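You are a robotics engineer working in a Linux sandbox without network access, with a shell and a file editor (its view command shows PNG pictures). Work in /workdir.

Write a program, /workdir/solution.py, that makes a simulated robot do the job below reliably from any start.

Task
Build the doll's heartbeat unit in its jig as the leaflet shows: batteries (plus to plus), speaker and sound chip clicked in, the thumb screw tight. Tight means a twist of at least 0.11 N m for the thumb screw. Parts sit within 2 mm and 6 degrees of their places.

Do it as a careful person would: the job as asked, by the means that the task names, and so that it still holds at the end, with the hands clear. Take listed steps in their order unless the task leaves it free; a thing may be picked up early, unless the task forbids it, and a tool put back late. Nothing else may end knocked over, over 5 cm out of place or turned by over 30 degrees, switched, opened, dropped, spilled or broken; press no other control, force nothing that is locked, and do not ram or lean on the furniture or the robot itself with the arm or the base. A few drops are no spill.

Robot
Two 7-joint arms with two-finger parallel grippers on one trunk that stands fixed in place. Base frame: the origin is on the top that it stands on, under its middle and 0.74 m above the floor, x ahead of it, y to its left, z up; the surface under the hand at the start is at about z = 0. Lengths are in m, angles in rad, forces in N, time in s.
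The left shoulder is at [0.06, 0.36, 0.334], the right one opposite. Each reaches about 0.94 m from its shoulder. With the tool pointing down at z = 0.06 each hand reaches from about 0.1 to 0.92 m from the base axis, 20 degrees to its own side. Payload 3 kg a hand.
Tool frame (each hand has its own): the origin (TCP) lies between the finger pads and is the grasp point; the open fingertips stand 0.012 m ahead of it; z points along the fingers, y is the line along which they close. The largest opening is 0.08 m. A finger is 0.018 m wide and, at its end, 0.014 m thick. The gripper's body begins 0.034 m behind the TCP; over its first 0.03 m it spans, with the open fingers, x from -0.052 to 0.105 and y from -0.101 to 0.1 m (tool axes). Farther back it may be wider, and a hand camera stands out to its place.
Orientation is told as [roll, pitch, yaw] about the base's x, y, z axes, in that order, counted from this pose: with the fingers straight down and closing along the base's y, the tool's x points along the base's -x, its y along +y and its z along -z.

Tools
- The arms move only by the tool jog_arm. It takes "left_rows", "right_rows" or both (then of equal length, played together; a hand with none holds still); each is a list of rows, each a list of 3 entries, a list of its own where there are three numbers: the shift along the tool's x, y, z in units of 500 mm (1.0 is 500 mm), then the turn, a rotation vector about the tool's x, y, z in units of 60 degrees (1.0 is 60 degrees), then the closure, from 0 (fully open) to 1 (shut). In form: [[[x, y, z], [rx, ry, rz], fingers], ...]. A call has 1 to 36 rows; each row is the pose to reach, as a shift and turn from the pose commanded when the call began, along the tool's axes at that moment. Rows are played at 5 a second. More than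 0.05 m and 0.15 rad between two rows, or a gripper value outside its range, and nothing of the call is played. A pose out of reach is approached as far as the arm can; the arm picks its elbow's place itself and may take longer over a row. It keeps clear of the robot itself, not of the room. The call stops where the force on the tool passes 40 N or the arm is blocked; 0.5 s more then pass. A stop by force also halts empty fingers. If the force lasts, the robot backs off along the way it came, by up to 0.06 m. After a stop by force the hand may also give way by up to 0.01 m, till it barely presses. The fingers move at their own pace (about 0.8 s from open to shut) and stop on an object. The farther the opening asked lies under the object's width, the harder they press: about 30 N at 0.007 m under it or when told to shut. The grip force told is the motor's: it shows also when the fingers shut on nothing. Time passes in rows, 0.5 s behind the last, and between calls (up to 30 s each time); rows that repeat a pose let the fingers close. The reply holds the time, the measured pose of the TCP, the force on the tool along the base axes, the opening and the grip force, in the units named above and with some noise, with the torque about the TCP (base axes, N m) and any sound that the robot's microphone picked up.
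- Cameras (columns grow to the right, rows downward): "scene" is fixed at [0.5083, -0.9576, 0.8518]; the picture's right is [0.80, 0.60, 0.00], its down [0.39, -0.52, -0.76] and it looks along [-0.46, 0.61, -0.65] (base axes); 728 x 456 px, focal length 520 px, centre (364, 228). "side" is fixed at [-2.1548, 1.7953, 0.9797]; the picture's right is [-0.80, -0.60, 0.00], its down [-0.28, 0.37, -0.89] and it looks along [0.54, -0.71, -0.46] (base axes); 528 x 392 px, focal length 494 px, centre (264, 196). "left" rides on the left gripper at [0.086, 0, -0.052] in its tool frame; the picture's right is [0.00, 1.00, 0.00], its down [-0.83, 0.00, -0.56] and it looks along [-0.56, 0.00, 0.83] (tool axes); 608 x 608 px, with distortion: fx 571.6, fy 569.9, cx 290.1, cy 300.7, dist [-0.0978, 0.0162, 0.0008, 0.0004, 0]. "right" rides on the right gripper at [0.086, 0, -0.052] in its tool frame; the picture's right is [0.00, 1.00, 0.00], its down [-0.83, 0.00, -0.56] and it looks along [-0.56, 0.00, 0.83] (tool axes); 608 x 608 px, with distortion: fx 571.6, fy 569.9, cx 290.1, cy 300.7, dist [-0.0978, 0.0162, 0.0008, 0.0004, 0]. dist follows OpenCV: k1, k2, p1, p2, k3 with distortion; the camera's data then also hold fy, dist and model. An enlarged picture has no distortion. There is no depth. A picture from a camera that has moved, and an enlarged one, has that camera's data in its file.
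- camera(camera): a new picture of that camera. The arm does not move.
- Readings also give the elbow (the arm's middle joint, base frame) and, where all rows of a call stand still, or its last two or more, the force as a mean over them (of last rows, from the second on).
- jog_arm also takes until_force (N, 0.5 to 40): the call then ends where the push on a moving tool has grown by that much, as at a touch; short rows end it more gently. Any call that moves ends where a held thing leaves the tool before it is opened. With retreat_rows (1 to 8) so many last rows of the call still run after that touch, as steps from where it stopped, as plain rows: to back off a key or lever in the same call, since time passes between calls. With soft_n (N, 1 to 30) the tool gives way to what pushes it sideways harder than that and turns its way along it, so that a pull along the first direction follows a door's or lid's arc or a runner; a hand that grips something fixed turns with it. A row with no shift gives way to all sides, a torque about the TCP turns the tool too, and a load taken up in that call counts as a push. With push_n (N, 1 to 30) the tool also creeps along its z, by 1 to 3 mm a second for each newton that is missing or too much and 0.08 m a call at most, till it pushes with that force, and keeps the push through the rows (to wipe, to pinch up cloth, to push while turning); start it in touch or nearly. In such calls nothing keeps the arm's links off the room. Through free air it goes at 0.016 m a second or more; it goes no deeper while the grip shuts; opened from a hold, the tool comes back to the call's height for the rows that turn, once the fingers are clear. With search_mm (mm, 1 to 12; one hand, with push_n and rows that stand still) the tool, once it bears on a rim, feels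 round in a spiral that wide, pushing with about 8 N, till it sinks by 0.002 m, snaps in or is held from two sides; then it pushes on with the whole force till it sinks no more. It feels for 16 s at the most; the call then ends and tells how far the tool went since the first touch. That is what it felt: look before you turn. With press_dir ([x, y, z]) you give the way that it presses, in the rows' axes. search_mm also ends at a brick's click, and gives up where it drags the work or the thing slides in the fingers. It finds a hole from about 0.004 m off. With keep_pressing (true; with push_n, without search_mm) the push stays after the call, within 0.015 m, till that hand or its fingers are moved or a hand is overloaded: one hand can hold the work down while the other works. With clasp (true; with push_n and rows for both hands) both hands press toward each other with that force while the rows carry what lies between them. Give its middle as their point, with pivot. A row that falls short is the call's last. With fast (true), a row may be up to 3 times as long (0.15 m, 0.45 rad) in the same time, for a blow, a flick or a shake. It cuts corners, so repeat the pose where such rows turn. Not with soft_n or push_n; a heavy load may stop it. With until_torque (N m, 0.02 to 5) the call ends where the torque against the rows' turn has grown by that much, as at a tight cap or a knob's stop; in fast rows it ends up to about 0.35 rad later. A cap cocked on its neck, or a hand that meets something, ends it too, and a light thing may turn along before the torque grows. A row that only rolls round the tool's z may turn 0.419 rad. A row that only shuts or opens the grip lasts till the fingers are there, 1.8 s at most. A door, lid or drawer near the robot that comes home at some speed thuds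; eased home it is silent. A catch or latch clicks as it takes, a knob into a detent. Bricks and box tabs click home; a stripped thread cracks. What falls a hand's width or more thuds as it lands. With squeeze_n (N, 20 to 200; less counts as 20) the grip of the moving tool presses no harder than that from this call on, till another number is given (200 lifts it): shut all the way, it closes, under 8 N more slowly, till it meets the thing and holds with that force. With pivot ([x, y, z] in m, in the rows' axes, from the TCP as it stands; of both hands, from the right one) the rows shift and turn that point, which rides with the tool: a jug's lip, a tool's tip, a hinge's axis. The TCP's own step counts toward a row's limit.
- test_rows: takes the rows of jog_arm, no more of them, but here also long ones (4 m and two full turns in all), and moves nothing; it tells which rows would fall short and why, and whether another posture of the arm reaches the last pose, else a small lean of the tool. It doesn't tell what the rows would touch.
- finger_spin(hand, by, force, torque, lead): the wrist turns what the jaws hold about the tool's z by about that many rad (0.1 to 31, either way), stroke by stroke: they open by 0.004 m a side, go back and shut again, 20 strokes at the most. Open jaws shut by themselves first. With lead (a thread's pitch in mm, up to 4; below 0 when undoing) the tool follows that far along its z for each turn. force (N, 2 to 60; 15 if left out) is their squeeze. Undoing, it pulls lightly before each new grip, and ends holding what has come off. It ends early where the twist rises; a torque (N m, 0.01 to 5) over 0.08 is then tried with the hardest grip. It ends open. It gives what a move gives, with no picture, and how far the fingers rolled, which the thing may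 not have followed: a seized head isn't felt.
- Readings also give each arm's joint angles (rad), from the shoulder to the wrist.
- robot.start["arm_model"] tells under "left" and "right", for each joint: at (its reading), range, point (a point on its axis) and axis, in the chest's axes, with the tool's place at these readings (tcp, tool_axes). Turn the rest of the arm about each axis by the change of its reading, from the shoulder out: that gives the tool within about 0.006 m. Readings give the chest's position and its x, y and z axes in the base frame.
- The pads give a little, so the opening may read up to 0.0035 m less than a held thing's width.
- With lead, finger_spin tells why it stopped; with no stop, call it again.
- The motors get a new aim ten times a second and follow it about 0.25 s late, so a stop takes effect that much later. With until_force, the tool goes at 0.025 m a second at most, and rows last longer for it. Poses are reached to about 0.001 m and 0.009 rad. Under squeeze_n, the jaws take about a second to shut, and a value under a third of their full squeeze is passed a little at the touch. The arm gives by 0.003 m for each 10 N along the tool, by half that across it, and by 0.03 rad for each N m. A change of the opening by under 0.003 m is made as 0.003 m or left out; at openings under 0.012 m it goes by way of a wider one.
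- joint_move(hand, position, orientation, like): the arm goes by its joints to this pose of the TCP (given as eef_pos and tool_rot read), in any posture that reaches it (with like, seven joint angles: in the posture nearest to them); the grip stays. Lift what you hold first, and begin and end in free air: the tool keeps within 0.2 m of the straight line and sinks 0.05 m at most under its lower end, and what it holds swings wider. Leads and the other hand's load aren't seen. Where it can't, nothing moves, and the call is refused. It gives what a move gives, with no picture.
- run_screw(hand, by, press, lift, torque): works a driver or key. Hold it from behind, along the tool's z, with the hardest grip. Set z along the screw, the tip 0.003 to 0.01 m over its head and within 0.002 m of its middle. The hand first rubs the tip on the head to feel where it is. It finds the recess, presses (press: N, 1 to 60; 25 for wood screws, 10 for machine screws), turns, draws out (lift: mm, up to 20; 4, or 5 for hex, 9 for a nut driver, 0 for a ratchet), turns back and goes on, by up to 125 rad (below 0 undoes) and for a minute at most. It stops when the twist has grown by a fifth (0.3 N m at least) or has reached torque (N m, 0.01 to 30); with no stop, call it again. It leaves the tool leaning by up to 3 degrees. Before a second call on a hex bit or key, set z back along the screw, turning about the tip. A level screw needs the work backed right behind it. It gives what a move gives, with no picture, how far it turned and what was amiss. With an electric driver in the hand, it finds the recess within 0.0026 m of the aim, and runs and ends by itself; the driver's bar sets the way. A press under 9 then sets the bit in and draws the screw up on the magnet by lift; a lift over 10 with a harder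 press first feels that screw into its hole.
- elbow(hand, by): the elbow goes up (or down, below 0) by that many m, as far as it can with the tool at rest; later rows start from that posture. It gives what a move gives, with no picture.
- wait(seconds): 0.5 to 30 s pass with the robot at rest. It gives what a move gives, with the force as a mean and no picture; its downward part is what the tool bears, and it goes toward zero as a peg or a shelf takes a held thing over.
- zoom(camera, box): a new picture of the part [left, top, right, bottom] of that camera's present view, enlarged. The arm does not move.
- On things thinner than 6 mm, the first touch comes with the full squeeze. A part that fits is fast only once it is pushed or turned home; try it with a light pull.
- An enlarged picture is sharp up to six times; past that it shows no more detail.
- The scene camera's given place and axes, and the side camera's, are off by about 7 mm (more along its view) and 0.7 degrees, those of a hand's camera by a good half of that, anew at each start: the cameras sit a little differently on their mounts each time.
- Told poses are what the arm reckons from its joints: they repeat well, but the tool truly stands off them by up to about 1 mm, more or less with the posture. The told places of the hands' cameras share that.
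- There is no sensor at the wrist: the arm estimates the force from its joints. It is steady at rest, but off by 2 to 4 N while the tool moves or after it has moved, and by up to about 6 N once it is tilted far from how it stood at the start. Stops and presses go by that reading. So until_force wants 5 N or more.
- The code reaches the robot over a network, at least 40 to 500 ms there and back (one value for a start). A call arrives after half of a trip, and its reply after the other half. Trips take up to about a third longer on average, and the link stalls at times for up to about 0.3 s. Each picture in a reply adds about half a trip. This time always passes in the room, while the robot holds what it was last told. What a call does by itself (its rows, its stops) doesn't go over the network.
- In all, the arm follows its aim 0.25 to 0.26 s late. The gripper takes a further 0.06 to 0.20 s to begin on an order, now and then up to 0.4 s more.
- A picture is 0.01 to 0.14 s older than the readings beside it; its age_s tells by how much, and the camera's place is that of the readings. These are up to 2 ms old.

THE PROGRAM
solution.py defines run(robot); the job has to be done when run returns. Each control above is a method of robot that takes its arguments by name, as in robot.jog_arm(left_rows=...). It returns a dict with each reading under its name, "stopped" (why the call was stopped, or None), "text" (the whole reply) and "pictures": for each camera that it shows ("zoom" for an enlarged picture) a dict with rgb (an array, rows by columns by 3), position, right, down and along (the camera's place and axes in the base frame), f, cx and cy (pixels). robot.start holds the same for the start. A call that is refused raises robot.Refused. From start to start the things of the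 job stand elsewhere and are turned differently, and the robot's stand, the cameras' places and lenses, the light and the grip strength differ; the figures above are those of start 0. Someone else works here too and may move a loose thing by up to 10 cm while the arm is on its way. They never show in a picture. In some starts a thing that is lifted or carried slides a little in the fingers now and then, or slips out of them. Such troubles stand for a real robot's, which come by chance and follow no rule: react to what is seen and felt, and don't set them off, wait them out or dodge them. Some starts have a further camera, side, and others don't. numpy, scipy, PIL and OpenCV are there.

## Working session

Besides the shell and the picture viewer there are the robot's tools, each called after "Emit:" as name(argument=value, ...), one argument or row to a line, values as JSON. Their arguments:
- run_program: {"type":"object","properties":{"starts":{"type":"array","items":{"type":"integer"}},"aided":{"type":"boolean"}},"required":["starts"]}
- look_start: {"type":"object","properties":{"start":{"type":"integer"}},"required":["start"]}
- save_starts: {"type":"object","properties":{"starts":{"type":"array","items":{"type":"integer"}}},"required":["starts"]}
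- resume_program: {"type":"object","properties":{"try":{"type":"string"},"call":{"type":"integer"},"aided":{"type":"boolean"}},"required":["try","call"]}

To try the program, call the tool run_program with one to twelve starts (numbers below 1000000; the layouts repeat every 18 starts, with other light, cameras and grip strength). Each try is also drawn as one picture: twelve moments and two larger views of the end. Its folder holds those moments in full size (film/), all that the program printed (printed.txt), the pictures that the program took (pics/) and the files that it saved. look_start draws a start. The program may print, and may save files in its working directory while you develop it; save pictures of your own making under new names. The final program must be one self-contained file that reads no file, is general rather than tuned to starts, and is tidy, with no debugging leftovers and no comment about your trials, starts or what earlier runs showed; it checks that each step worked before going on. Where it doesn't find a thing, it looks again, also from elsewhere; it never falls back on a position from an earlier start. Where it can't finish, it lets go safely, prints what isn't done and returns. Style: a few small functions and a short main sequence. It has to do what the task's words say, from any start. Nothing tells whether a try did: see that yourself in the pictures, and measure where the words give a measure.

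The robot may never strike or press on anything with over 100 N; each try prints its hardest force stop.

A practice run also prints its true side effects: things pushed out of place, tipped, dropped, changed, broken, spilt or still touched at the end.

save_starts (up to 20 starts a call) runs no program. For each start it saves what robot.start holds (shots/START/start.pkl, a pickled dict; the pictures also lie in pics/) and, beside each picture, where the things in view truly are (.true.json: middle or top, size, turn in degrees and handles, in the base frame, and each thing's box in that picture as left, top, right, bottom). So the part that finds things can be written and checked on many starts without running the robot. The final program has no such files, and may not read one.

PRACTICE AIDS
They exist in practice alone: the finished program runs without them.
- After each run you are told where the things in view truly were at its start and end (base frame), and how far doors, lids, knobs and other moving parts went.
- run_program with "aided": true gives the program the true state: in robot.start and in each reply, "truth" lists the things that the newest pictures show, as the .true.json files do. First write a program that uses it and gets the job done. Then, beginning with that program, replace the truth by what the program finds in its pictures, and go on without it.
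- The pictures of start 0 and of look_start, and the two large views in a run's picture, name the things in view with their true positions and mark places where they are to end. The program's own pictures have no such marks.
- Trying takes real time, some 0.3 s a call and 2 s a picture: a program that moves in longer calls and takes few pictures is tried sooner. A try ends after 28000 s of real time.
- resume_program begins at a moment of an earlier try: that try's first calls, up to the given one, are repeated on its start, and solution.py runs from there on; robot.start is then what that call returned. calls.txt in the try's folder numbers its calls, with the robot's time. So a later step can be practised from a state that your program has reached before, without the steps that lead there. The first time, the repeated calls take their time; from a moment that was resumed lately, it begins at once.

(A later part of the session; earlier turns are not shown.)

```bash
cd /workdir && sed -n 560,1101p solution.py
```

```text
        self.mount = inv(self.tool) @ camera_pose(robot.start['pictures'][name])

    def read(self, reply):
        self.tool = pose(*np.multiply(reply[self.name + '_eef_pos'], 1000),
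                         *np.degrees(reply[self.name + '_tool_rot'])) @ DOWN
        self.width = reply[self.name + '_grip_width'] * 1000
        self.swivel = reply[self.name + '_joint angles'][2]
        self.stopped = reply.get('stopped') or ''
        self.clicked |= 'heard: snap' in reply.get('text', '')

    @property
    def holding(self):
        return self.opening == 0 and self.width > 0.8

    def bearing(self, goal):
        x, y = goal[:2, 3] - self.shoulder
        return np.degrees(np.arctan2(y, x))

    def twist(self, goal):
        """How far the wrist is from the middle of its range at this pose."""
        return wrap(heading(goal) - self.bearing(goal) - 45 * self.side)

    def intrusion(self, goal):
        """How far the hand would reach into the leaflet at this pose."""
        x, y, z = apply(inv(self.leaflet) @ goal, HAND_CORNERS).T
        return np.minimum(x - 0.51 * z, 215 - abs(y)).max()

    def strain(self, goal):
        """Little for an easy pose; more near the arm's limits, the leaflet, the mast or the other arm."""
        distance, twist = norm(goal[:2, 3] - self.shoulder), abs(self.twist(goal))
        corners = apply(goal, HAND_CORNERS)[:, :2]
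        mast, other = (norm(corners - centre, axis=1).min() for centre in ([0, 0], self.shoulder * [1, -1]))
        excess = [320 - distance, distance - 760, 10 * (twist - 150),
                  4 * (self.intrusion(goal) + 15), 4 * (50 - mast), 2 * (130 - other)]
        return np.maximum(excess, 0).sum() + twist / 50

    def play(self, path, **options):
        """Plays a list of poses and keeps track of the pose that the arm aims at."""
        closure = float(np.clip(1 - self.opening / 80, 0, 1))
        for first in range(0, len(path), 36):
            rows = [[((inv(self.aim) @ p)[:3, 3] / 500).tolist(),
                     (turn_between(self.aim, p) * 3 / np.pi).tolist(), closure] for p in path[first:first + 36]]
            self.read(self.robot.jog_arm(**{self.name + '_rows': rows}, **options))
            if 'line' in self.stopped:
                way = (path[-1] - self.aim)[:3, 3]
                self.aim = blend(self.aim, path[-1], (self.tool - self.aim)[:3, 3] @ way / (way @ way + 1e-9))
                return
            if self.stopped:
                self.aim = self.tool.copy()
                return
            self.aim = path[first:first + 36][-1]

    def move(self, *goals):
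        """Goes through free air along straight lines, and learns from how far off it ends."""
        pace = 15 if self.holding else 35
        for way in goals, goals[-1:]:
            self.play([p for a, b in zip((self.aim,) + way, way) for p in steps(a, b, pace)] + [way[-1]])
            if self.stopped:
                break
            if norm((self.tool - self.aim)[:3, 3]) < 4:
                self.aim = blend(self.aim, self.tool, 0.4)
                return
            self.aim = self.tool.copy()
        raise Trouble(f'the {self.name} arm did not get through')

    def travel(self, goal, z=0):
        """Goes up to z, round the shoulder and down to a pose, turning the wrist the way that it can go."""
        start, end = at_height(self.aim, max(z, self.aim[2, 3])), at_height(goal, max(z, goal[2, 3]))
        sweep, turn = self.bearing(end) - self.bearing(start), self.twist(end) - self.twist(start)

        def swept(tool, share):
            return pose(*self.shoulder, yaw=sweep * share) @ pose(*-self.shoulder) @ tool @ pose(yaw=-turn * share)

        shares = np.linspace(0, 1, 2 + int(max(abs(sweep) / 15, abs(turn) / 90)))
        self.move(*[blend(swept(start, share), swept(end, share - 1), share) for share in shares], goal)

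    def swing(self, goal):
        """Goes by the joints to a high pose. The elbow comes up first, or the hand would swing wide."""
        x, y, z, *angles = numbers(goal @ DOWN)
        shoulder, wrist = np.radians([self.side * self.bearing(goal), -self.side * self.twist(goal) - 45])
        like = [shoulder, 0, 0, 2.3, 0, 0.9, wrist] if goal[2, 2] < -0.75 else [0.6, 0, 0, 2.6, 1.8, 0.9, -2.5]
        try:
            if abs(self.swivel) > 0.4:
                self.read(self.robot.elbow(hand=self.name, by=0.4))
            self.read(self.robot.joint_move(hand=self.name, position=[x / 1000, y / 1000, z / 1000],
                                            orientation=np.radians(angles).tolist(), like=like))
        except self.robot.Refused:
            return self.travel(goal)
        self.aim = self.tool.copy()
        if self.stopped:
            raise Trouble(f'the {self.name} arm did not get through')

    def carry(self, goal):
        """Goes slowly to a high pose; by the joints only where the arm's posture is in the way."""
        try:
            self.travel(goal, 130)
        except Trouble:
            if self.stopped:
                raise
            self.swing(goal)

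    def park(self):
        self.swing(self.halfway)
        self.swing(self.parked)

    def probe(self, goal, force=6, step=2):
        """Goes straight to a pose or until it feels a push; tells whether the way was free."""
        self.play(steps(self.aim, goal, step), until_force=force)
        return not self.stopped

    def lower(self, z, force=6, step=2):
        self.probe(at_height(self.aim, z), force, step)

    def feel(self):
        """Feels round with a light push until what the hand holds sinks in."""
        self.play([self.aim] * 2, push_n=8, search_mm=2)
        self.aim = self.tool.copy()

    def rise(self, z):
        self.move(at_height(self.aim, max(z, self.aim[2, 3])))

    def grip(self, opening):
        self.opening = opening
        self.play([self.aim])

    def spin(self, by, torque):
        """Turns the thumb screw stroke by stroke; tells whether the twist reached the torque."""
        self.read(self.robot.finger_spin(hand=self.name, by=by, lead=0.7, torque=torque))
        self.aim, self.opening = self.tool.copy(), self.width
        return 'rose to the torque' in self.stopped

    def picture(self):
        return View(self.robot.camera(camera=self.name)['pictures'][self.name], self)

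    def look(self):
        return self.picture().without_fingers()

    def look_from(self, goal, z, *turns):
        """A picture from height z over a pose, with the hand turned from it by the widest angle that is easy."""
        ways = {turn: at_height(goal, z) @ pose(yaw=turn) for turn in turns}
        self.travel(ways[min(turns, key=lambda turn: self.strain(ways[turn]) - abs(turn) / 6)], z)
        return self.look()

    def look_across(self, goal, z):
        return self.look_from(goal, z, 90, -90, 45, -45)

    def look_round(self, goal):
        """Two pictures from different sides, the last as the hand will come to a pose."""
        self.opening = 80
        return [self.look_across(goal, 100), self.look_from(goal, CLEAR, 0)]

    def look_all_round(self, goal):
        self.opening = 80
        return [self.look_from(goal, 90, *turns) for turns in ((90, 45), (0,), (-90, -45))]

    def let_go(self):
        self.grip(self.width + 10)
        self.rise(CLEAR)


# ---------------------------------------------------------------- the bench

class Bench:
    """The two hands, of which one at a time is over the work, and what is known of the work."""

    def __init__(self, robot):
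        self.right, self.left = self.hands = Hand(robot, 'right'), Hand(robot, 'left')
        self.hand, self.jig = self.right, None
        self.views, self.built, self.doubts, self.tried = [], [], [], []

    def call(self, hand):
        """Brings a hand over the work, in a fresh posture; the other one makes room first."""
        self.hand.carry(self.hand.over_work)
        if self.hand is not hand:
            self.hand.park()
            self.hand = hand
            hand.swing(hand.halfway)
        hand.swing(hand.over_work)

    def use(self, hand):
        if hand is not self.hand or hand.aim[2, 3] > 250:
            self.call(hand)

    def survey(self, x, z):
        """Takes a row of overlapping pictures from straight above."""
        self.call(self.right)
        self.right.grip(80)
        self.views = []
        for y in -120, 40, 160, -280, -440:
            self.right.swing(pose(x, y, z, roll=180, yaw=180) @ inv(self.right.mount))
            self.views.append(self.right.look())
        self.find_leaflet()

    def find_leaflet(self):
        rows = product(range(380, 560, 6), range(-500, 300, 25), [0], [0], [0], range(-15, 16, 3))
        found, _ = search(self.views, LEAFLET_SHAPE, poses(np.array(list(rows))), np.array([6, 12, 0, 0, 0, 2]))
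        self.right.leaflet = self.left.leaflet = found

    def clutter(self, points):
        """The share of these points over the bench where something stands, as far as the last pictures tell."""
        points = np.c_[points[:, :2], np.full(len(points), 3)]
        free = np.any([view.bare(points) for view in self.views], axis=0)
        free |= ~np.any([view.sees(points) for view in self.views], axis=0)
        return np.mean(~free | (abs(apply(inv(self.jig), points)[:, :2]) < JIG.size[:2]).all(1))

    def crowding(self, tool, opening):
        """The clutter under the open fingers."""
        prints = [(x, side * (opening / 2 + y), 0) for x in (-10, 0, 10) for y in (1, 8, 15) for side in (1, -1)]
        return self.clutter(apply(tool, np.array(prints)))

    def effort(self, hand, tool, opening):
        return hand.strain(tool) + 300 * self.crowding(tool, opening) + 10 * (hand is not self.hand)

    def times_tried(self, tool):
        """How often the fingers have gone for the present part in about this way."""
        return sum(norm((tool - tried)[:2, 3]) < 10 and abs(tool[:3, 1] @ tried[:3, 1]) > 0.85 for tried in self.tried)

    def find(self, *ways):
        """Roughly how and where a part lies; takes new pictures, also from elsewhere, if the last do not show it.

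        The leaflet's pictures of the parts are left out, and at first so is what looked doubtful from close by.
        """
        twins = [other.corners(self.jig @ other.in_jig()) for other in self.built if other.shape is ways[0].shape]
        for station, doubts, least in ((None, [], 0.62), ((290, 460), self.doubts, 0.62),
                                       ((310, 390), [], 0.56), ((350, 420), [], 0.5)):
            if station:
                self.survey(*station)
            views = [view.without(apply(self.right.leaflet, LEAFLET_CORNERS), *twins, *doubts) for view in self.views]
            way, found, likeness = max(((way, *spot(views, way)) for way in ways), key=lambda result: result[2])
            if likeness > least:
                return way, found
        raise Trouble(f'the {ways[0].name} is nowhere to be seen')


def calibrate(bench, hand):
    """Finds how a camera sits on its hand, from its own fingers and the jig seen from all sides."""
    bench.call(hand)
    hand.opening, views = 44, [hand.picture()]
    for z, yaw in (100, 0), (100, 170), (100, 90), (170, 90):
        hand.travel(bench.jig @ pose(z=z, yaw=yaw * hand.side) @ DOWN)
        views.append(hand.picture())
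    views, last, pads = views[1:], views[-1], fingers(hand.width)
    hand.mount = inv(search([last], pads, last.tool[None], np.array([5, 3, 4, 0, 0, 0]))[0]) @ last.camera
    jig = at_height(search(views[::-1], JIG.shape, bench.jig[None], np.array([6, 6, 1, 0, 0, 1]))[0], 0)
    sights = [(view, pads, lambda d: inv(hand.mount @ pose(*d[6:]))) for view in views]
    sights += [(view.without_fingers(), JIG.shape,
                lambda d, view=view: inv(view.camera @ pose(*d[6:])) @ jig @ pose(*d[:6])) for view in views]
    slack = np.array([3, 3, 0.7, 0.05, 0.05, 1, 2, 2, 2, 0.5, 0.5, 0.5])
    values, share = fit_edges(sights, slack, (8, 6, 4, 3, 2, 2), np.zeros(12))
    hand.mount, bench.jig = hand.mount @ pose(*values[6:]), jig @ pose(*values[:6])
    return share > 0.7


def prepare(bench):
    """Finds the jig and the leaflet, and calibrates both cameras."""
    for hand in bench.hands:
        hand.rise(HIGH)
    bench.left.park()
    bench.jig = at_height(bench.find(JIG)[1], 0)
    for hand in bench.hands:
        if not any(calibrate(bench, hand) for _ in range(3)):
            raise Trouble(f'the {hand.name} camera does not make out the jig')
    bench.find_leaflet()


# ---------------------------------------------------------------- picking up

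def choose(bench, part, place):
    """Calls the hand that best reaches both a part and its seat; gives the way to hold the part."""
    seat = bench.jig @ part.in_jig()
    ways = [(hand, place @ pose(yaw=turn), part.grasp @ pose(yaw=flip) @ DOWN) for hand in bench.hands
            for turn in range(0, 360, part.symmetry or 15) for flip in ((0,) if part.passes else (0, 180))]

    def cost(way):
        hand, turned, grasp = way
        onward = 0 if part.passes else hand.strain(seat @ grasp) + 3 * norm(turn_between(turned, seat))
        return bench.effort(hand, turned @ grasp, part.width + 12) + onward

    hand, place, grasp = min(ways, key=cost)
    bench.use(hand)
    return place, grasp


def locate(bench, part, disturbed):
    """Where a part is and, if it may have fallen, in which way it lies."""
    if not (disturbed and part in LIES):
        return bench.find(part)
    way, place = bench.find(*LIES[part])
    if part is LID:         # large enough to tell from afar
        return way, at_height(place, 0) if way.passes else place
    place, grasp = choose(bench, part, place)
    way, place, likeness = tell_lie(bench.hand.look_all_round(place @ grasp), LIES[part], place)
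    if likeness < 0.62:
        bench.doubts.append(part.corners(place @ np.diag([2, 2, 1, 1])))
    if likeness < 0.5:
        raise Trouble(f'this is not the {part.name}')
    return way if way.passes else part, place


def close_on(hand, part, place, grasp):
    """Goes the last of the way to a part, grips it and gives its pose in the hand."""
    hand.move(place @ grasp @ pose(z=-20))
    hand.probe(hand.aim @ pose(z=(inv(hand.aim) @ place @ grasp)[2, 3]), step=3)
    if (inv(hand.tool) @ place @ grasp)[2, 3] > 6:
        raise Trouble(f'the fingers do not get round the {part.name}')
    hand.grip(0)
    if abs(hand.width + 1.3 - part.width) > 2:
        hand.grip(part.width + 12)
        raise Trouble(f'the fingers missed the {part.name}')
    shift = numbers(inv(hand.tool) @ place @ grasp)
    hand.clicked = False
    return pose(shift[0], 0, shift[2]) @ inv(grasp)


def take(hand, part, place, grasp, disturbed):
    """Measures a part from two sides while closing in on it from above, and grips it."""
    hand.opening, place = part.width + 12, level(place)
    depth, tilt = (0.5, 0.3) if part.passes else (5, 3 if disturbed else 0.3)
    views = [hand.look_across(place @ grasp, (place @ grasp)[2, 3] + 85)]
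    place = measure(views, part, place, [5, 5, depth, 0.3, 0.3, 5], 0.4)
    hand.travel(pose(z=70) @ place @ grasp)
    if not hand.probe(pose(z=24) @ place @ grasp, force=15, step=4):
        raise Trouble(f'something is in the way to the {part.name}')
    place = level(measure(views + [hand.look()], part, place, [1.5, 1.5, 1.5, tilt, tilt, 1.5]))
    return close_on(hand, part, place, grasp)


def pass_on(bench, part, held):
    """Hands a part to the other hand in mid-air; both lean inward, with their cameras apart."""
    giver, taker = bench.hand, bench.left if bench.hand is bench.right else bench.right
    lean = np.degrees(np.arccos(np.clip((held @ part.grasp @ DOWN)[2, 2], -1, 1))) * 0.49
    offer, receive = (pose(390, 0, 230, roll=lean * hand.side) @ pose(yaw=90 * hand.side) @ DOWN
                      for hand in (giver, taker))
    giver.carry(offer)
    place = giver.tool @ held
    grasp = min((part.grasp @ pose(yaw=flip) @ DOWN for flip in (0, 180)),
                key=lambda grasp: norm(turn_between(place @ grasp, receive)))
    taker.opening, views = part.width + 12, []
    try:
        taker.swing(taker.halfway)
        taker.swing(place @ grasp @ pose(z=-150))
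        for offset in pose(0, 45, -70), pose(z=-24):
            taker.move(place @ grasp @ offset)
            views.append(taker.look())
        place = measure(views, part, place, [1.5, 1.5, 1.5, 1.5, 0.2, 0.2], 0.3)
        held = close_on(taker, part, place, grasp)
        giver.grip(giver.width + 14)
        giver, taker = taker, giver
    finally:
        bench.hand, empty = giver, taker
        empty.move(empty.aim @ pose(z=-100))
        empty.park()
        bench.hand.carry(at_height(bench.hand.over_work, 150))
    return held


def snatch(bench, part, place):
    """Takes hold of a part any way that it comes, where it leans or has no room for the proper grip."""
    (x, y, _), centre, ways = part.size, part.corners(place).mean(0)[:2], []
    for hand, turn in product(bench.hands, range(0, 360, 10 if y < 20 else 90)):
        width, length = (x, y) if turn % 180 else (y, x)
        for lean, share in product((0, 20, -20), (-1, -0.5, 0, 0.5, 1)):
            tool = pose(*centre, 20, yaw=heading(place) + turn) @ pose(share * max(6, length - 22), pitch=lean) @ DOWN
            if width < 33:
                cost = bench.effort(hand, tool, 2 * width + 13) + 24 * abs(share) + 1.5 * abs(lean)
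                ways.append((cost + 80 * bench.times_tried(tool), hand, tool, 2 * width + 13))
    _, hand, tool, opening = min(ways, key=lambda way: way[0])
    bench.tried.append(tool)
    bench.use(hand)
    hand.opening = opening
    hand.travel(at_height(tool, CLEAR), CLEAR)
    hand.lower(FINGERTIP + 1, step=3)
    hand.grip(0)


def free_spot(bench, part):
    """A bare patch of the bench with room for a part, near the hand and in easy reach of both arms."""
    disc = np.array([point for point in product(np.linspace(-1, 1, 13), repeat=2) if norm(point) <= 1.1])
    patch = disc * [60, max(1.7 * part.size[1], 60)]

    def cost(spot):
        cramped = sum(max(340 - norm(spot - hand.shoulder), 0) for hand in bench.hands)
        return 2000 * bench.clutter(patch + spot) + norm(spot - bench.hand.aim[:2, 3]) / 20 + cramped

    return min(np.array(list(product(range(160, 341, 20), range(-300, 251, 25)))), key=cost)


def set_aside(bench, part):
    """Sets down what the hand still holds, unless that is fixed in place, and lets go."""
    hand = bench.hand
    hand.grip(hand.opening)
    if hand.holding and hand.probe(pose(z=15) @ hand.aim, force=28, step=3):
        hand.travel(pose(*free_spot(bench, part), CLEAR, yaw=90 * hand.side) @ DOWN, CLEAR)
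        hand.lower(FINGERTIP, step=3)
    hand.let_go()
    bench.views = []


# ---------------------------------------------------------------- building in

def measure_seat(bench, part, grasp):
    """Where a part has to go, from what can be seen of its host."""
    covers = [other.corners(bench.jig @ other.in_jig()) for other in bench.built
              if other.in_jig()[2, 3] > part.host.in_jig()[2, 3]]
    views = [view.without(*covers) for view in bench.hand.look_round(bench.jig @ part.in_jig() @ grasp)]
    return measure(views, part.host, bench.jig @ part.host.in_jig(), [1, 1, 0.5, 0.1, 0.1, 1]) @ part.seat


def check_hold(hand, part, held):
    """The part's pose in the hand, after what it may have slid."""
    view = hand.look()
    seen = measure([view], part, view.tool @ held @ pose(z=-2), [0.1, 0.1, 3, 0.3, 0.3, 0.3], 0.4)
    return pose(z=(inv(view.tool) @ seen - held)[2, 3]) @ held


def nudge_in(hand, seat):
    """Sets the case free and nudges it by its post to all sides, so that it drops off the rim into its pocket."""
    hand.grip(CASE.width + 6)
    for yaw in heading(hand.aim), 90 * hand.side, heading(hand.aim):
        middle = pose(*seat[:2, 3], seat[2, 3] + CASE.size[2] + 6, yaw=yaw) @ DOWN
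        hand.travel(middle)
        for y in 7, -7:
            hand.probe(middle @ pose(y=y), step=1.5)
        hand.move(middle)


def put(hand, part, held, seat):
    """Carries a part over and lowers it into its seat, feeling for the way in if it stays on the rim."""
    held = min((held @ pose(yaw=turn) for turn in range(0, 360, part.symmetry or 180)),
               key=lambda turned: round(hand.strain(seat @ inv(turned)) / 10))
    for dx, dy in (0, 0), (0, 0), (0.7, 0), (-0.7, 0), (0, 0.7), (0, -0.7):
        over = at_height(pose(dx, dy) @ seat, 50) @ inv(held)
        hand.travel(over, over[2, 3])
        held = check_hold(hand, part, held)
        hand.move(pose(z=-4) @ over)
        home = (seat @ inv(held))[2, 3]
        hand.lower(home - 1.5, step=1.5)
        if not hand.holding:
            raise Trouble(f'the {part.name} slipped out')
        if part.entered < hand.tool[2, 3] - home < 8:
            if part is CASE:        # its post gives too little hold to feel with
                return nudge_in(hand, seat)
            hand.feel()
        if hand.tool[2, 3] - home < part.entered:
            return
    raise Trouble(f'the {part.name} does not go into its seat')


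def press(hand, part, seat):
    """Pushes a part home with the shut fingertips, a little harder each time, until it clicks."""
    top = seat[2, 3] + part.size[2] + FINGERTIP
    hand.grip(0)
    hand.move(pose(*seat[:2, 3], top + 15, yaw=heading(hand.aim)) @ DOWN)
    for force in 12, 20, 28, 34:
        hand.lower(top - 20, force, 1)
        if hand.clicked:
            return hand.rise(CLEAR)
    raise Trouble(f'the {part.name} does not click in')


def tighten(hand):
    """Runs the thumb screw down until it resists with more than the 0.11 N m that count as tight."""
    if not any(hand.spin(15, 0.15) for _ in range(4)):
        raise Trouble('the thumb screw does not get tight')
    hand.spin(3, 0.18)


def check_home(hand, part, seat):
    """Looks from two sides whether a part that does not click sits level in its seat."""
    views = hand.look_round(seat @ pose(yaw=90 * hand.side) @ DOWN)
    off = numbers(inv(seat) @ measure(views, part, seat, [1.5, 1.5, 2, 2, 2, 2], 0.4))
    if norm(off[:2]) > 4 or off[2] > 1.4 or norm(off[3:]) > 4:
        raise Trouble(f'the {part.name} is not home')


def fetch(bench, part, place, grasp, disturbed):
    """Gets a part upright into a hand and gives its pose there; one that is hemmed in is first moved clear."""
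    tool = place @ grasp
    seated = not part.passes and norm((place - bench.jig @ part.in_jig())[:2, 3]) < max(part.size[1] - 15, 3)
    crowded = bench.hand.intrusion(tool) > 0 or part.passes and bench.crowding(tool, part.width + 12) > 0.05
    if crowded or bench.times_tried(tool) and not seated:
        snatch(bench, part, place)
        raise Trouble(f'the {part.name} needs more room')
    bench.tried.append(tool)
    held = take(bench.hand, part, place, grasp, disturbed)
    bench.tried = []
    if part.passes:
        held = held @ part.lie
        for way in part.passes:
            held = pass_on(bench, way, held)
        if part.name == LID.name:
            raise Trouble('the lid needs a new look, to tell its ends apart')
    return held


def fasten(hand, part, seat):
    """Lets go of a part in its seat, makes it fast and checks that it is home."""
    if part is SCREW:
        tighten(hand)
    hand.let_go()
    if part.clicks:
        press(hand, part, seat)
    else:
        check_home(hand, part, seat)


def build_in(bench, part):
    """Builds one part in; after any trouble it looks for the part anew and starts over."""
    seat, bench.doubts, bench.tried = bench.jig @ part.in_jig(), [], []
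    for attempt in range(12):
        with suppress(Trouble):
            if attempt:
                set_aside(bench, part)
            way, place = locate(bench, part, attempt > 0)
            distance = norm((place - seat)[:2, 3])
            place, grasp = choose(bench, way, place)
            if distance > 80 and not way.passes or not attempt:
                seat = measure_seat(bench, part, grasp)
            held = fetch(bench, way, place, grasp, attempt > 0)
            bench.views = [view.without(way.corners(place)) for view in bench.views]
            if way is not SCREW or distance > 3:        # a screw that is in its hole stays there
                put(bench.hand, part, held, seat)
            fasten(bench.hand, part, seat)
            bench.built.append(part)
            return
    raise Trouble(f'the {part.name} would not go in')


def run(robot):
    bench = Bench(robot)
    parts = [CASE, *BATTERIES, BOARD, CHIP, SPEAKER, LID, SCREW]
    try:
        prepare(bench)
        for part in parts:
            build_in(bench, part)
    except (Trouble, robot.Refused) as trouble:
        remaining = parts[len(bench.built):]
        print(f'Stopped, as {trouble}. Not built in:', ', '.join(part.name for part in remaining))
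        with suppress(Trouble, robot.Refused):
            set_aside(bench, remaining[0])
    with suppress(Trouble, robot.Refused):
        bench.hand.carry(bench.hand.over_work)
```

Emit:
run_program(
  starts=[200,201,202,203,204,205,206,207,208,209,210,211],
  aided=false,
)

```text
start 200: the program ran to its end; ended at 898 s after 340 calls; force stops 0; side effects: none; picture: runs/041_start200/film.png
truly, at the start (base frame, m): heartbeat case middle [0.331, 0.182, 0.014], turned -68.0 degrees; circuit board middle [0.34, -0.22, 0.018], turned -90.0 degrees; heartbeat lid middle [0.108, 0.061, 0.014], turned -97.0 degrees; battery middle [0.318, -0.305, 0.013], turned -90.0 degrees; battery middle [0.362, -0.305, 0.013], turned -90.0 degrees; speaker middle [0.148, -0.112, 0.007], turned -87.0 degrees; sound chip middle [0.2, -0.004, 0.019], turned -90.0 degrees; thumb screw middle [0.2, -0.037, 0.015], turned -90.0 degrees; leaflet middle [0.559, -0.009, 0.133], turned -87.0 degrees; hollow doll leg middle [0.309, 0.312, 0.016], turned -90.0 degrees
truly, at the end (base frame, m): heartbeat case middle [0.29, -0.06, 0.022], turned -90.0 degrees; circuit board middle [0.29, -0.094, 0.022], turned -89.0 degrees; heartbeat lid middle [0.29, -0.06, 0.026], turned -90.0 degrees; battery middle [0.302, -0.026, 0.019], turned -90.0 degrees; battery middle [0.277, -0.027, 0.019], turned -90.0 degrees; speaker middle [0.292, -0.085, 0.028], turned -86.0 degrees; sound chip middle [0.292, -0.11, 0.028], turned -89.0 degrees; thumb screw middle [0.29, -0.06, 0.042], turned -107.0 degrees; leaflet middle [0.559, -0.009, 0.133], turned -87.0 degrees

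start 201: the program ran to its end; ended at 708 s after 277 calls; force stops 0; side effects: none; picture: runs/041_start201/film.png
truly, at the start (base frame, m): heartbeat case middle [0.354, 0.141, 0.014], turned -103.0 degrees; circuit board middle [0.326, -0.217, 0.018], turned -88.0 degrees; heartbeat lid middle [0.236, 0.155, 0.014], turned -77.0 degrees; battery middle [0.318, -0.305, 0.013], turned -90.0 degrees; battery middle [0.362, -0.305, 0.013], turned -90.0 degrees; speaker middle [0.222, -0.195, 0.007], turned -107.0 degrees; leaflet middle [0.554, 0.0, 0.133], turned -86.0 degrees; hollow doll leg middle [0.309, 0.312, 0.016], turned -90.0 degrees; hollow doll head middle [0.31, 0.395, 0.031], turned -90.0 degrees
truly, at the end (base frame, m): heartbeat case middle [0.29, -0.06, 0.022], turned -90.0 degrees; circuit board middle [0.29, -0.094, 0.022], turned -89.0 degrees; heartbeat lid middle [0.29, -0.06, 0.026], turned -90.0 degrees; battery middle [0.302, -0.026, 0.019], turned -90.0 degrees; battery middle [0.277, -0.027, 0.019], turned -90.0 degrees; speaker middle [0.292, -0.084, 0.028], turned -92.0 degrees; sound chip middle [0.292, -0.109, 0.028], turned -89.0 degrees; thumb screw middle [0.29, -0.06, 0.042], turned -125.0 degrees; leaflet middle [0.554, 0.0, 0.133], turned -86.0 degrees; hollow doll arm middle [0.31, 0.915, 0.016], turned -90.0 degrees; hollow doll leg middle [0.309, 0.983, 0.016], turned -90.0 degrees

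start 202: the program ran to its end; ended at 710 s after 233 calls; force stops 0; side effects: none; picture: runs/041_start202/film.png
truly, at the start (base frame, m): heartbeat case middle [0.361, 0.168, 0.014], turned -86.0 degrees; circuit board middle [0.353, -0.222, 0.018], turned -94.0 degrees; heartbeat lid middle [0.183, 0.101, 0.014], turned -84.0 degrees; battery middle [0.318, -0.305, 0.013], turned -90.0 degrees; battery middle [0.362, -0.305, 0.013], turned -90.0 degrees; speaker middle [0.183, -0.112, 0.007], turned -111.0 degrees; sound chip middle [0.2, -0.004, 0.019], turned -90.0 degrees; thumb screw middle [0.2, -0.037, 0.015], turned -90.0 degrees; leaflet middle [0.555, 0.013, 0.133], turned -97.0 degrees; hollow doll leg middle [0.309, 0.312, 0.016], turned -90.0 degrees
truly, at the end (base frame, m): heartbeat case middle [0.29, -0.06, 0.022], turned -90.0 degrees; circuit board middle [0.289, -0.093, 0.022], turned -90.0 degrees; heartbeat lid middle [0.289, -0.06, 0.026], turned -90.0 degrees; battery middle [0.302, -0.026, 0.019], turned -90.0 degrees; battery middle [0.277, -0.026, 0.019], turned -90.0 degrees; speaker middle [0.291, -0.084, 0.028], turned -111.0 degrees; sound chip middle [0.291, -0.109, 0.028], turned -89.0 degrees; thumb screw middle [0.29, -0.06, 0.042], turned -107.0 degrees; leaflet middle [0.555, 0.013, 0.133], turned -97.0 degrees

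start 203: the program ran to its end; ended at 621 s after 247 calls; force stops 0; side effects: none; picture: runs/041_start203/film.png
truly, at the start (base frame, m): heartbeat case middle [0.368, 0.128, 0.014], turned -96.0 degrees; circuit board middle [0.34, -0.22, 0.018], turned -90.0 degrees; heartbeat lid middle [0.217, 0.145, 0.014], turned -92.0 degrees; battery middle [0.318, -0.305, 0.013], turned -90.0 degrees; battery middle [0.362, -0.305, 0.013], turned -90.0 degrees; speaker middle [0.178, -0.097, 0.007], turned -99.0 degrees; sound chip middle [0.2, -0.004, 0.019], turned -90.0 degrees; thumb screw middle [0.2, -0.037, 0.015], turned -90.0 degrees; leaflet middle [0.554, -0.022, 0.133], turned -85.0 degrees; hollow doll leg middle [0.309, 0.312, 0.016], turned -90.0 degrees
truly, at the end (base frame, m): heartbeat case middle [0.29, -0.06, 0.022], turned -90.0 degrees; circuit board middle [0.29, -0.094, 0.022], turned -89.0 degrees; heartbeat lid middle [0.29, -0.061, 0.026], turned -90.0 degrees; battery middle [0.302, -0.027, 0.019], turned -90.0 degrees; battery middle [0.277, -0.027, 0.019], turned -90.0 degrees; speaker middle [0.292, -0.084, 0.028], turned -98.0 degrees; thumb screw middle [0.29, -0.06, 0.042], turned -91.0 degrees; leaflet middle [0.554, -0.022, 0.133], turned -85.0 degrees

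start 204: the program ran to its end; ended at 1019 s after 452 calls; force stops 0; side effects: none; picture: runs/041_start204/film.png
truly, at the start (base frame, m): heartbeat case middle [0.324, 0.131, 0.014], turned -93.0 degrees; circuit board middle [0.34, -0.22, 0.018], turned -90.0 degrees; heartbeat lid middle [0.177, 0.139, 0.014], turned -81.0 degrees; battery middle [0.318, -0.305, 0.013], turned -90.0 degrees; battery middle [0.362, -0.305, 0.013], turned -90.0 degrees; speaker middle [0.225, -0.19, 0.007], turned -67.0 degrees; sound chip middle [0.2, -0.004, 0.019], turned -90.0 degrees; thumb screw middle [0.2, -0.037, 0.015], turned -90.0 degrees; leaflet middle [0.558, -0.067, 0.133], turned -85.0 degrees; hollow doll leg middle [0.309, 0.312, 0.016], turned -90.0 degrees; hollow doll head middle [0.31, 0.395, 0.031], turned -90.0 degrees
truly, at the end (base frame, m): heartbeat case middle [0.29, -0.06, 0.022], turned -90.0 degrees; heartbeat lid middle [0.291, -0.06, 0.026], turned -90.0 degrees; thumb screw middle [0.29, -0.06, 0.042], turned -121.0 degrees; leaflet middle [0.558, -0.067, 0.133], turned -85.0 degrees; hollow doll leg middle [0.309, 0.983, 0.016], turned -90.0 degrees

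start 205: the program ran to its end; ended at 600 s after 233 calls; force stops 0; side effects: none; picture: runs/041_start205/film.png
truly, at the start (base frame, m): heartbeat case middle [0.342, 0.142, 0.014], turned -90.0 degrees; circuit board middle [0.342, -0.223, 0.018], turned -92.0 degrees; heartbeat lid middle [0.213, 0.128, 0.014], turned -66.0 degrees; battery middle [0.318, -0.305, 0.013], turned -90.0 degrees; battery middle [0.362, -0.305, 0.013], turned -90.0 degrees; speaker middle [0.215, -0.083, 0.007], turned -85.0 degrees; sound chip middle [0.2, -0.004, 0.019], turned -90.0 degrees; thumb screw middle [0.2, -0.037, 0.015], turned -90.0 degrees; leaflet middle [0.551, -0.046, 0.133], turned -87.0 degrees; hollow doll leg middle [0.309, 0.312, 0.016], turned -90.0 degrees; hollow doll head middle [0.31, 0.395, 0.031], turned -90.0 degrees
truly, at the end (base frame, m): heartbeat case middle [0.29, -0.06, 0.022], turned -90.0 degrees; circuit board middle [0.291, -0.094, 0.022], turned -90.0 degrees; heartbeat lid middle [0.291, -0.06, 0.026], turned -90.0 degrees; battery middle [0.303, -0.027, 0.019], turned -90.0 degrees; battery middle [0.278, -0.027, 0.019], turned -90.0 degrees; speaker middle [0.293, -0.085, 0.028], turned -131.0 degrees; thumb screw middle [0.29, -0.06, 0.042], turned -107.0 degrees; leaflet middle [0.551, -0.046, 0.133], turned -87.0 degrees

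start 206: the program ran to its end; ended at 722 s after 285 calls; force stops 0; side effects: none; picture: runs/041_start206/film.png
truly, at the start (base frame, m): heartbeat case middle [0.355, 0.148, 0.014], turned -84.0 degrees; circuit board middle [0.335, -0.224, 0.018], turned -86.0 degrees; heartbeat lid middle [0.244, 0.16, 0.014], turned -75.0 degrees; battery middle [0.318, -0.305, 0.013], turned -90.0 degrees; battery middle [0.362, -0.305, 0.013], turned -90.0 degrees; speaker middle [0.143, -0.087, 0.007], turned -120.0 degrees; sound chip middle [0.2, -0.004, 0.019], turned -90.0 degrees; thumb screw middle [0.2, -0.037, 0.015], turned -90.0 degrees; leaflet middle [0.559, -0.148, 0.133], turned -95.0 degrees; hollow doll leg middle [0.309, 0.312, 0.016], turned -90.0 degrees; hollow doll head middle [0.31, 0.395, 0.031], turned -90.0 degrees
truly, at the end (base frame, m): heartbeat case middle [0.29, -0.06, 0.022], turned -90.0 degrees; circuit board middle [0.29, -0.094, 0.022], turned -90.0 degrees; heartbeat lid middle [0.29, -0.06, 0.026], turned -90.0 degrees; battery middle [0.277, -0.026, 0.019], turned -90.0 degrees; battery middle [0.302, -0.026, 0.019], turned -90.0 degrees; speaker middle [0.292, -0.085, 0.028], turned -120.0 degrees; sound chip middle [0.292, -0.11, 0.028], turned -90.0 degrees; thumb screw middle [0.29, -0.06, 0.042], turned -136.0 degrees; leaflet middle [0.559, -0.148, 0.133], turned -95.0 degrees

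start 207: the program ran to its end; ended at 1254 s after 525 calls; force stops 0; side effects: none; picture: runs/041_start207/film.png
truly, at the start (base frame, m): heartbeat case middle [0.477, -0.01, 0.014], turned -65.0 degrees; circuit board middle [0.395, -0.372, 0.018], turned -89.0 degrees; heartbeat lid middle [0.143, -0.114, 0.014], turned -128.0 degrees; battery middle [0.368, -0.455, 0.013], turned -90.0 degrees; battery middle [0.412, -0.455, 0.013], turned -90.0 degrees; leaflet middle [0.569, -0.333, 0.133], turned -89.0 degrees; hollow doll leg middle [0.359, 0.162, 0.016], turned -90.0 degrees; hollow doll head middle [0.36, 0.245, 0.031], turned -90.0 degrees
truly, at the end (base frame, m): heartbeat case middle [0.34, -0.21, 0.022], turned -90.0 degrees; circuit board middle [0.339, -0.245, 0.022], turned -90.0 degrees; heartbeat lid middle [0.143, -0.114, 0.014], turned -128.0 degrees; battery middle [0.327, -0.177, 0.019], turned -90.0 degrees; battery middle [0.352, -0.177, 0.019], turned -90.0 degrees; speaker middle [0.131, -0.224, 0.007], turned -64.0 degrees; thumb screw middle [0.25, -0.187, 0.015], turned -90.0 degrees; hollow doll leg middle [0.359, 0.162, 0.016], turned -90.0 degrees; leaflet middle [0.569, -0.333, 0.133], turned -89.0 degrees
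Stopped, as the speaker would not go in. Not built in: speaker, lid, thumb screw

start 208: the program ran to its end; ended at 672 s after 247 calls; force stops 0; side effects: none; picture: runs/041_start208/film.png
truly, at the start (base frame, m): heartbeat case middle [0.343, 0.144, 0.014], turned -116.0 degrees; circuit board middle [0.34, -0.22, 0.018], turned -90.0 degrees; heartbeat lid middle [0.159, 0.133, 0.014], turned -95.0 degrees; battery middle [0.318, -0.305, 0.013], turned -90.0 degrees; battery middle [0.362, -0.305, 0.013], turned -90.0 degrees; speaker middle [0.189, -0.144, 0.007], turned -63.0 degrees; sound chip middle [0.2, -0.004, 0.019], turned -90.0 degrees; thumb screw middle [0.2, -0.037, 0.015], turned -90.0 degrees; leaflet middle [0.554, 0.079, 0.133], turned -92.0 degrees; hollow doll leg middle [0.309, 0.312, 0.016], turned -90.0 degrees; hollow doll head middle [0.31, 0.395, 0.031], turned -90.0 degrees
truly, at the end (base frame, m): heartbeat case middle [0.29, -0.06, 0.022], turned -90.0 degrees; circuit board middle [0.29, -0.094, 0.022], turned -89.0 degrees; heartbeat lid middle [0.29, -0.06, 0.026], turned -90.0 degrees; battery middle [0.302, -0.026, 0.019], turned -90.0 degrees; battery middle [0.277, -0.026, 0.019], turned -89.0 degrees; speaker middle [0.292, -0.084, 0.028], turned -62.0 degrees; sound chip middle [0.293, -0.109, 0.028], turned -89.0 degrees; thumb screw middle [0.29, -0.06, 0.042], turned -124.0 degrees; leaflet middle [0.554, 0.079, 0.133], turned -92.0 degrees; hollow doll leg middle [0.309, 0.983, 0.016], turned -90.0 degrees

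start 209: the program ran to its end; ended at 598 s after 232 calls; force stops 0; side effects: none; picture: runs/041_start209/film.png
truly, at the start (base frame, m): heartbeat case middle [0.374, 0.129, 0.014], turned -75.0 degrees; circuit board middle [0.343, -0.217, 0.018], turned -88.0 degrees; heartbeat lid middle [0.176, 0.109, 0.014], turned -116.0 degrees; battery middle [0.318, -0.305, 0.013], turned -90.0 degrees; battery middle [0.362, -0.305, 0.013], turned -90.0 degrees; speaker middle [0.241, -0.184, 0.007], turned -70.0 degrees; sound chip middle [0.2, -0.004, 0.019], turned -90.0 degrees; thumb screw middle [0.2, -0.037, 0.015], turned -90.0 degrees; leaflet middle [0.563, 0.025, 0.133], turned -93.0 degrees; hollow doll leg middle [0.309, 0.312, 0.016], turned -90.0 degrees
truly, at the end (base frame, m): heartbeat case middle [0.29, -0.06, 0.022], turned -90.0 degrees; circuit board middle [0.291, -0.094, 0.022], turned -89.0 degrees; heartbeat lid middle [0.29, -0.06, 0.026], turned -89.0 degrees; battery middle [0.277, -0.027, 0.019], turned -90.0 degrees; battery middle [0.302, -0.026, 0.019], turned -89.0 degrees; speaker middle [0.292, -0.085, 0.028], turned -70.0 degrees; sound chip middle [0.293, -0.11, 0.028], turned -89.0 degrees; thumb screw middle [0.29, -0.06, 0.042], turned -108.0 degrees; leaflet middle [0.563, 0.025, 0.133], turned -93.0 degrees

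start 210: the program ran to its end; ended at 919 s after 345 calls; force stops 0; side effects: none; picture: runs/041_start210/film.png
truly, at the start (base frame, m): heartbeat case middle [0.371, 0.123, 0.014], turned -100.0 degrees; circuit board middle [0.34, -0.22, 0.018], turned -90.0 degrees; heartbeat lid middle [0.263, 0.176, 0.014], turned -94.0 degrees; battery middle [0.318, -0.305, 0.013], turned -90.0 degrees; battery middle [0.362, -0.305, 0.013], turned -90.0 degrees; speaker middle [0.133, -0.064, 0.007], turned -57.0 degrees; sound chip middle [0.2, -0.004, 0.019], turned -90.0 degrees; thumb screw middle [0.2, -0.037, 0.015], turned -90.0 degrees; leaflet middle [0.546, -0.05, 0.133], turned -92.0 degrees; hollow doll leg middle [0.309, 0.312, 0.016], turned -90.0 degrees; hollow doll head middle [0.31, 0.395, 0.031], turned -90.0 degrees
truly, at the end (base frame, m): heartbeat case middle [0.29, -0.06, 0.022], turned -90.0 degrees; circuit board middle [0.29, -0.094, 0.022], turned -90.0 degrees; heartbeat lid middle [0.29, -0.06, 0.026], turned -90.0 degrees; battery middle [0.277, -0.027, 0.019], turned -90.0 degrees; battery middle [0.302, -0.026, 0.019], turned -89.0 degrees; speaker middle [0.292, -0.085, 0.028], turned 11.0 degrees; sound chip middle [0.292, -0.11, 0.028], turned -90.0 degrees; thumb screw middle [0.29, -0.06, 0.042], turned -124.0 degrees; leaflet middle [0.546, -0.05, 0.133], turned -92.0 degrees

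start 211: the program ran to its end; ended at 637 s after 245 calls; force stops 0; side effects: none; picture: runs/041_start211/film.png
truly, at the start (base frame, m): heartbeat case middle [0.387, 0.136, 0.014], turned -59.0 degrees; circuit board middle [0.344, -0.222, 0.018], turned -88.0 degrees; heartbeat lid middle [0.222, 0.161, 0.014], turned -124.0 degrees; battery middle [0.318, -0.305, 0.013], turned -90.0 degrees; battery middle [0.362, -0.305, 0.013], turned -90.0 degrees; leaflet middle [0.569, -0.18, 0.133], turned -94.0 degrees; hollow doll leg middle [0.309, 0.312, 0.016], turned -90.0 degrees; hollow doll head middle [0.31, 0.395, 0.031], turned -90.0 degrees; leaflet middle [0.569, 0.66, 0.133], turned -90.0 degrees
truly, at the end (base frame, m): heartbeat case middle [0.29, -0.06, 0.022], turned -90.0 degrees; circuit board middle [0.29, -0.094, 0.022], turned -89.0 degrees; heartbeat lid middle [0.29, -0.061, 0.026], turned -90.0 degrees; battery middle [0.277, -0.027, 0.019], turned -89.0 degrees; battery middle [0.302, -0.027, 0.019], turned -90.0 degrees; speaker middle [0.292, -0.085, 0.028], turned -75.0 degrees; sound chip middle [0.292, -0.11, 0.028], turned -89.0 degrees; thumb screw middle [0.29, -0.06, 0.042], turned -109.0 degrees; leaflet middle [0.569, -0.18, 0.133], turned -94.0 degrees; hollow doll arm middle [0.31, 0.915, 0.016], turned -90.0 degrees; hollow doll leg middle [0.309, 0.983, 0.016], turned -90.0 degrees
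```

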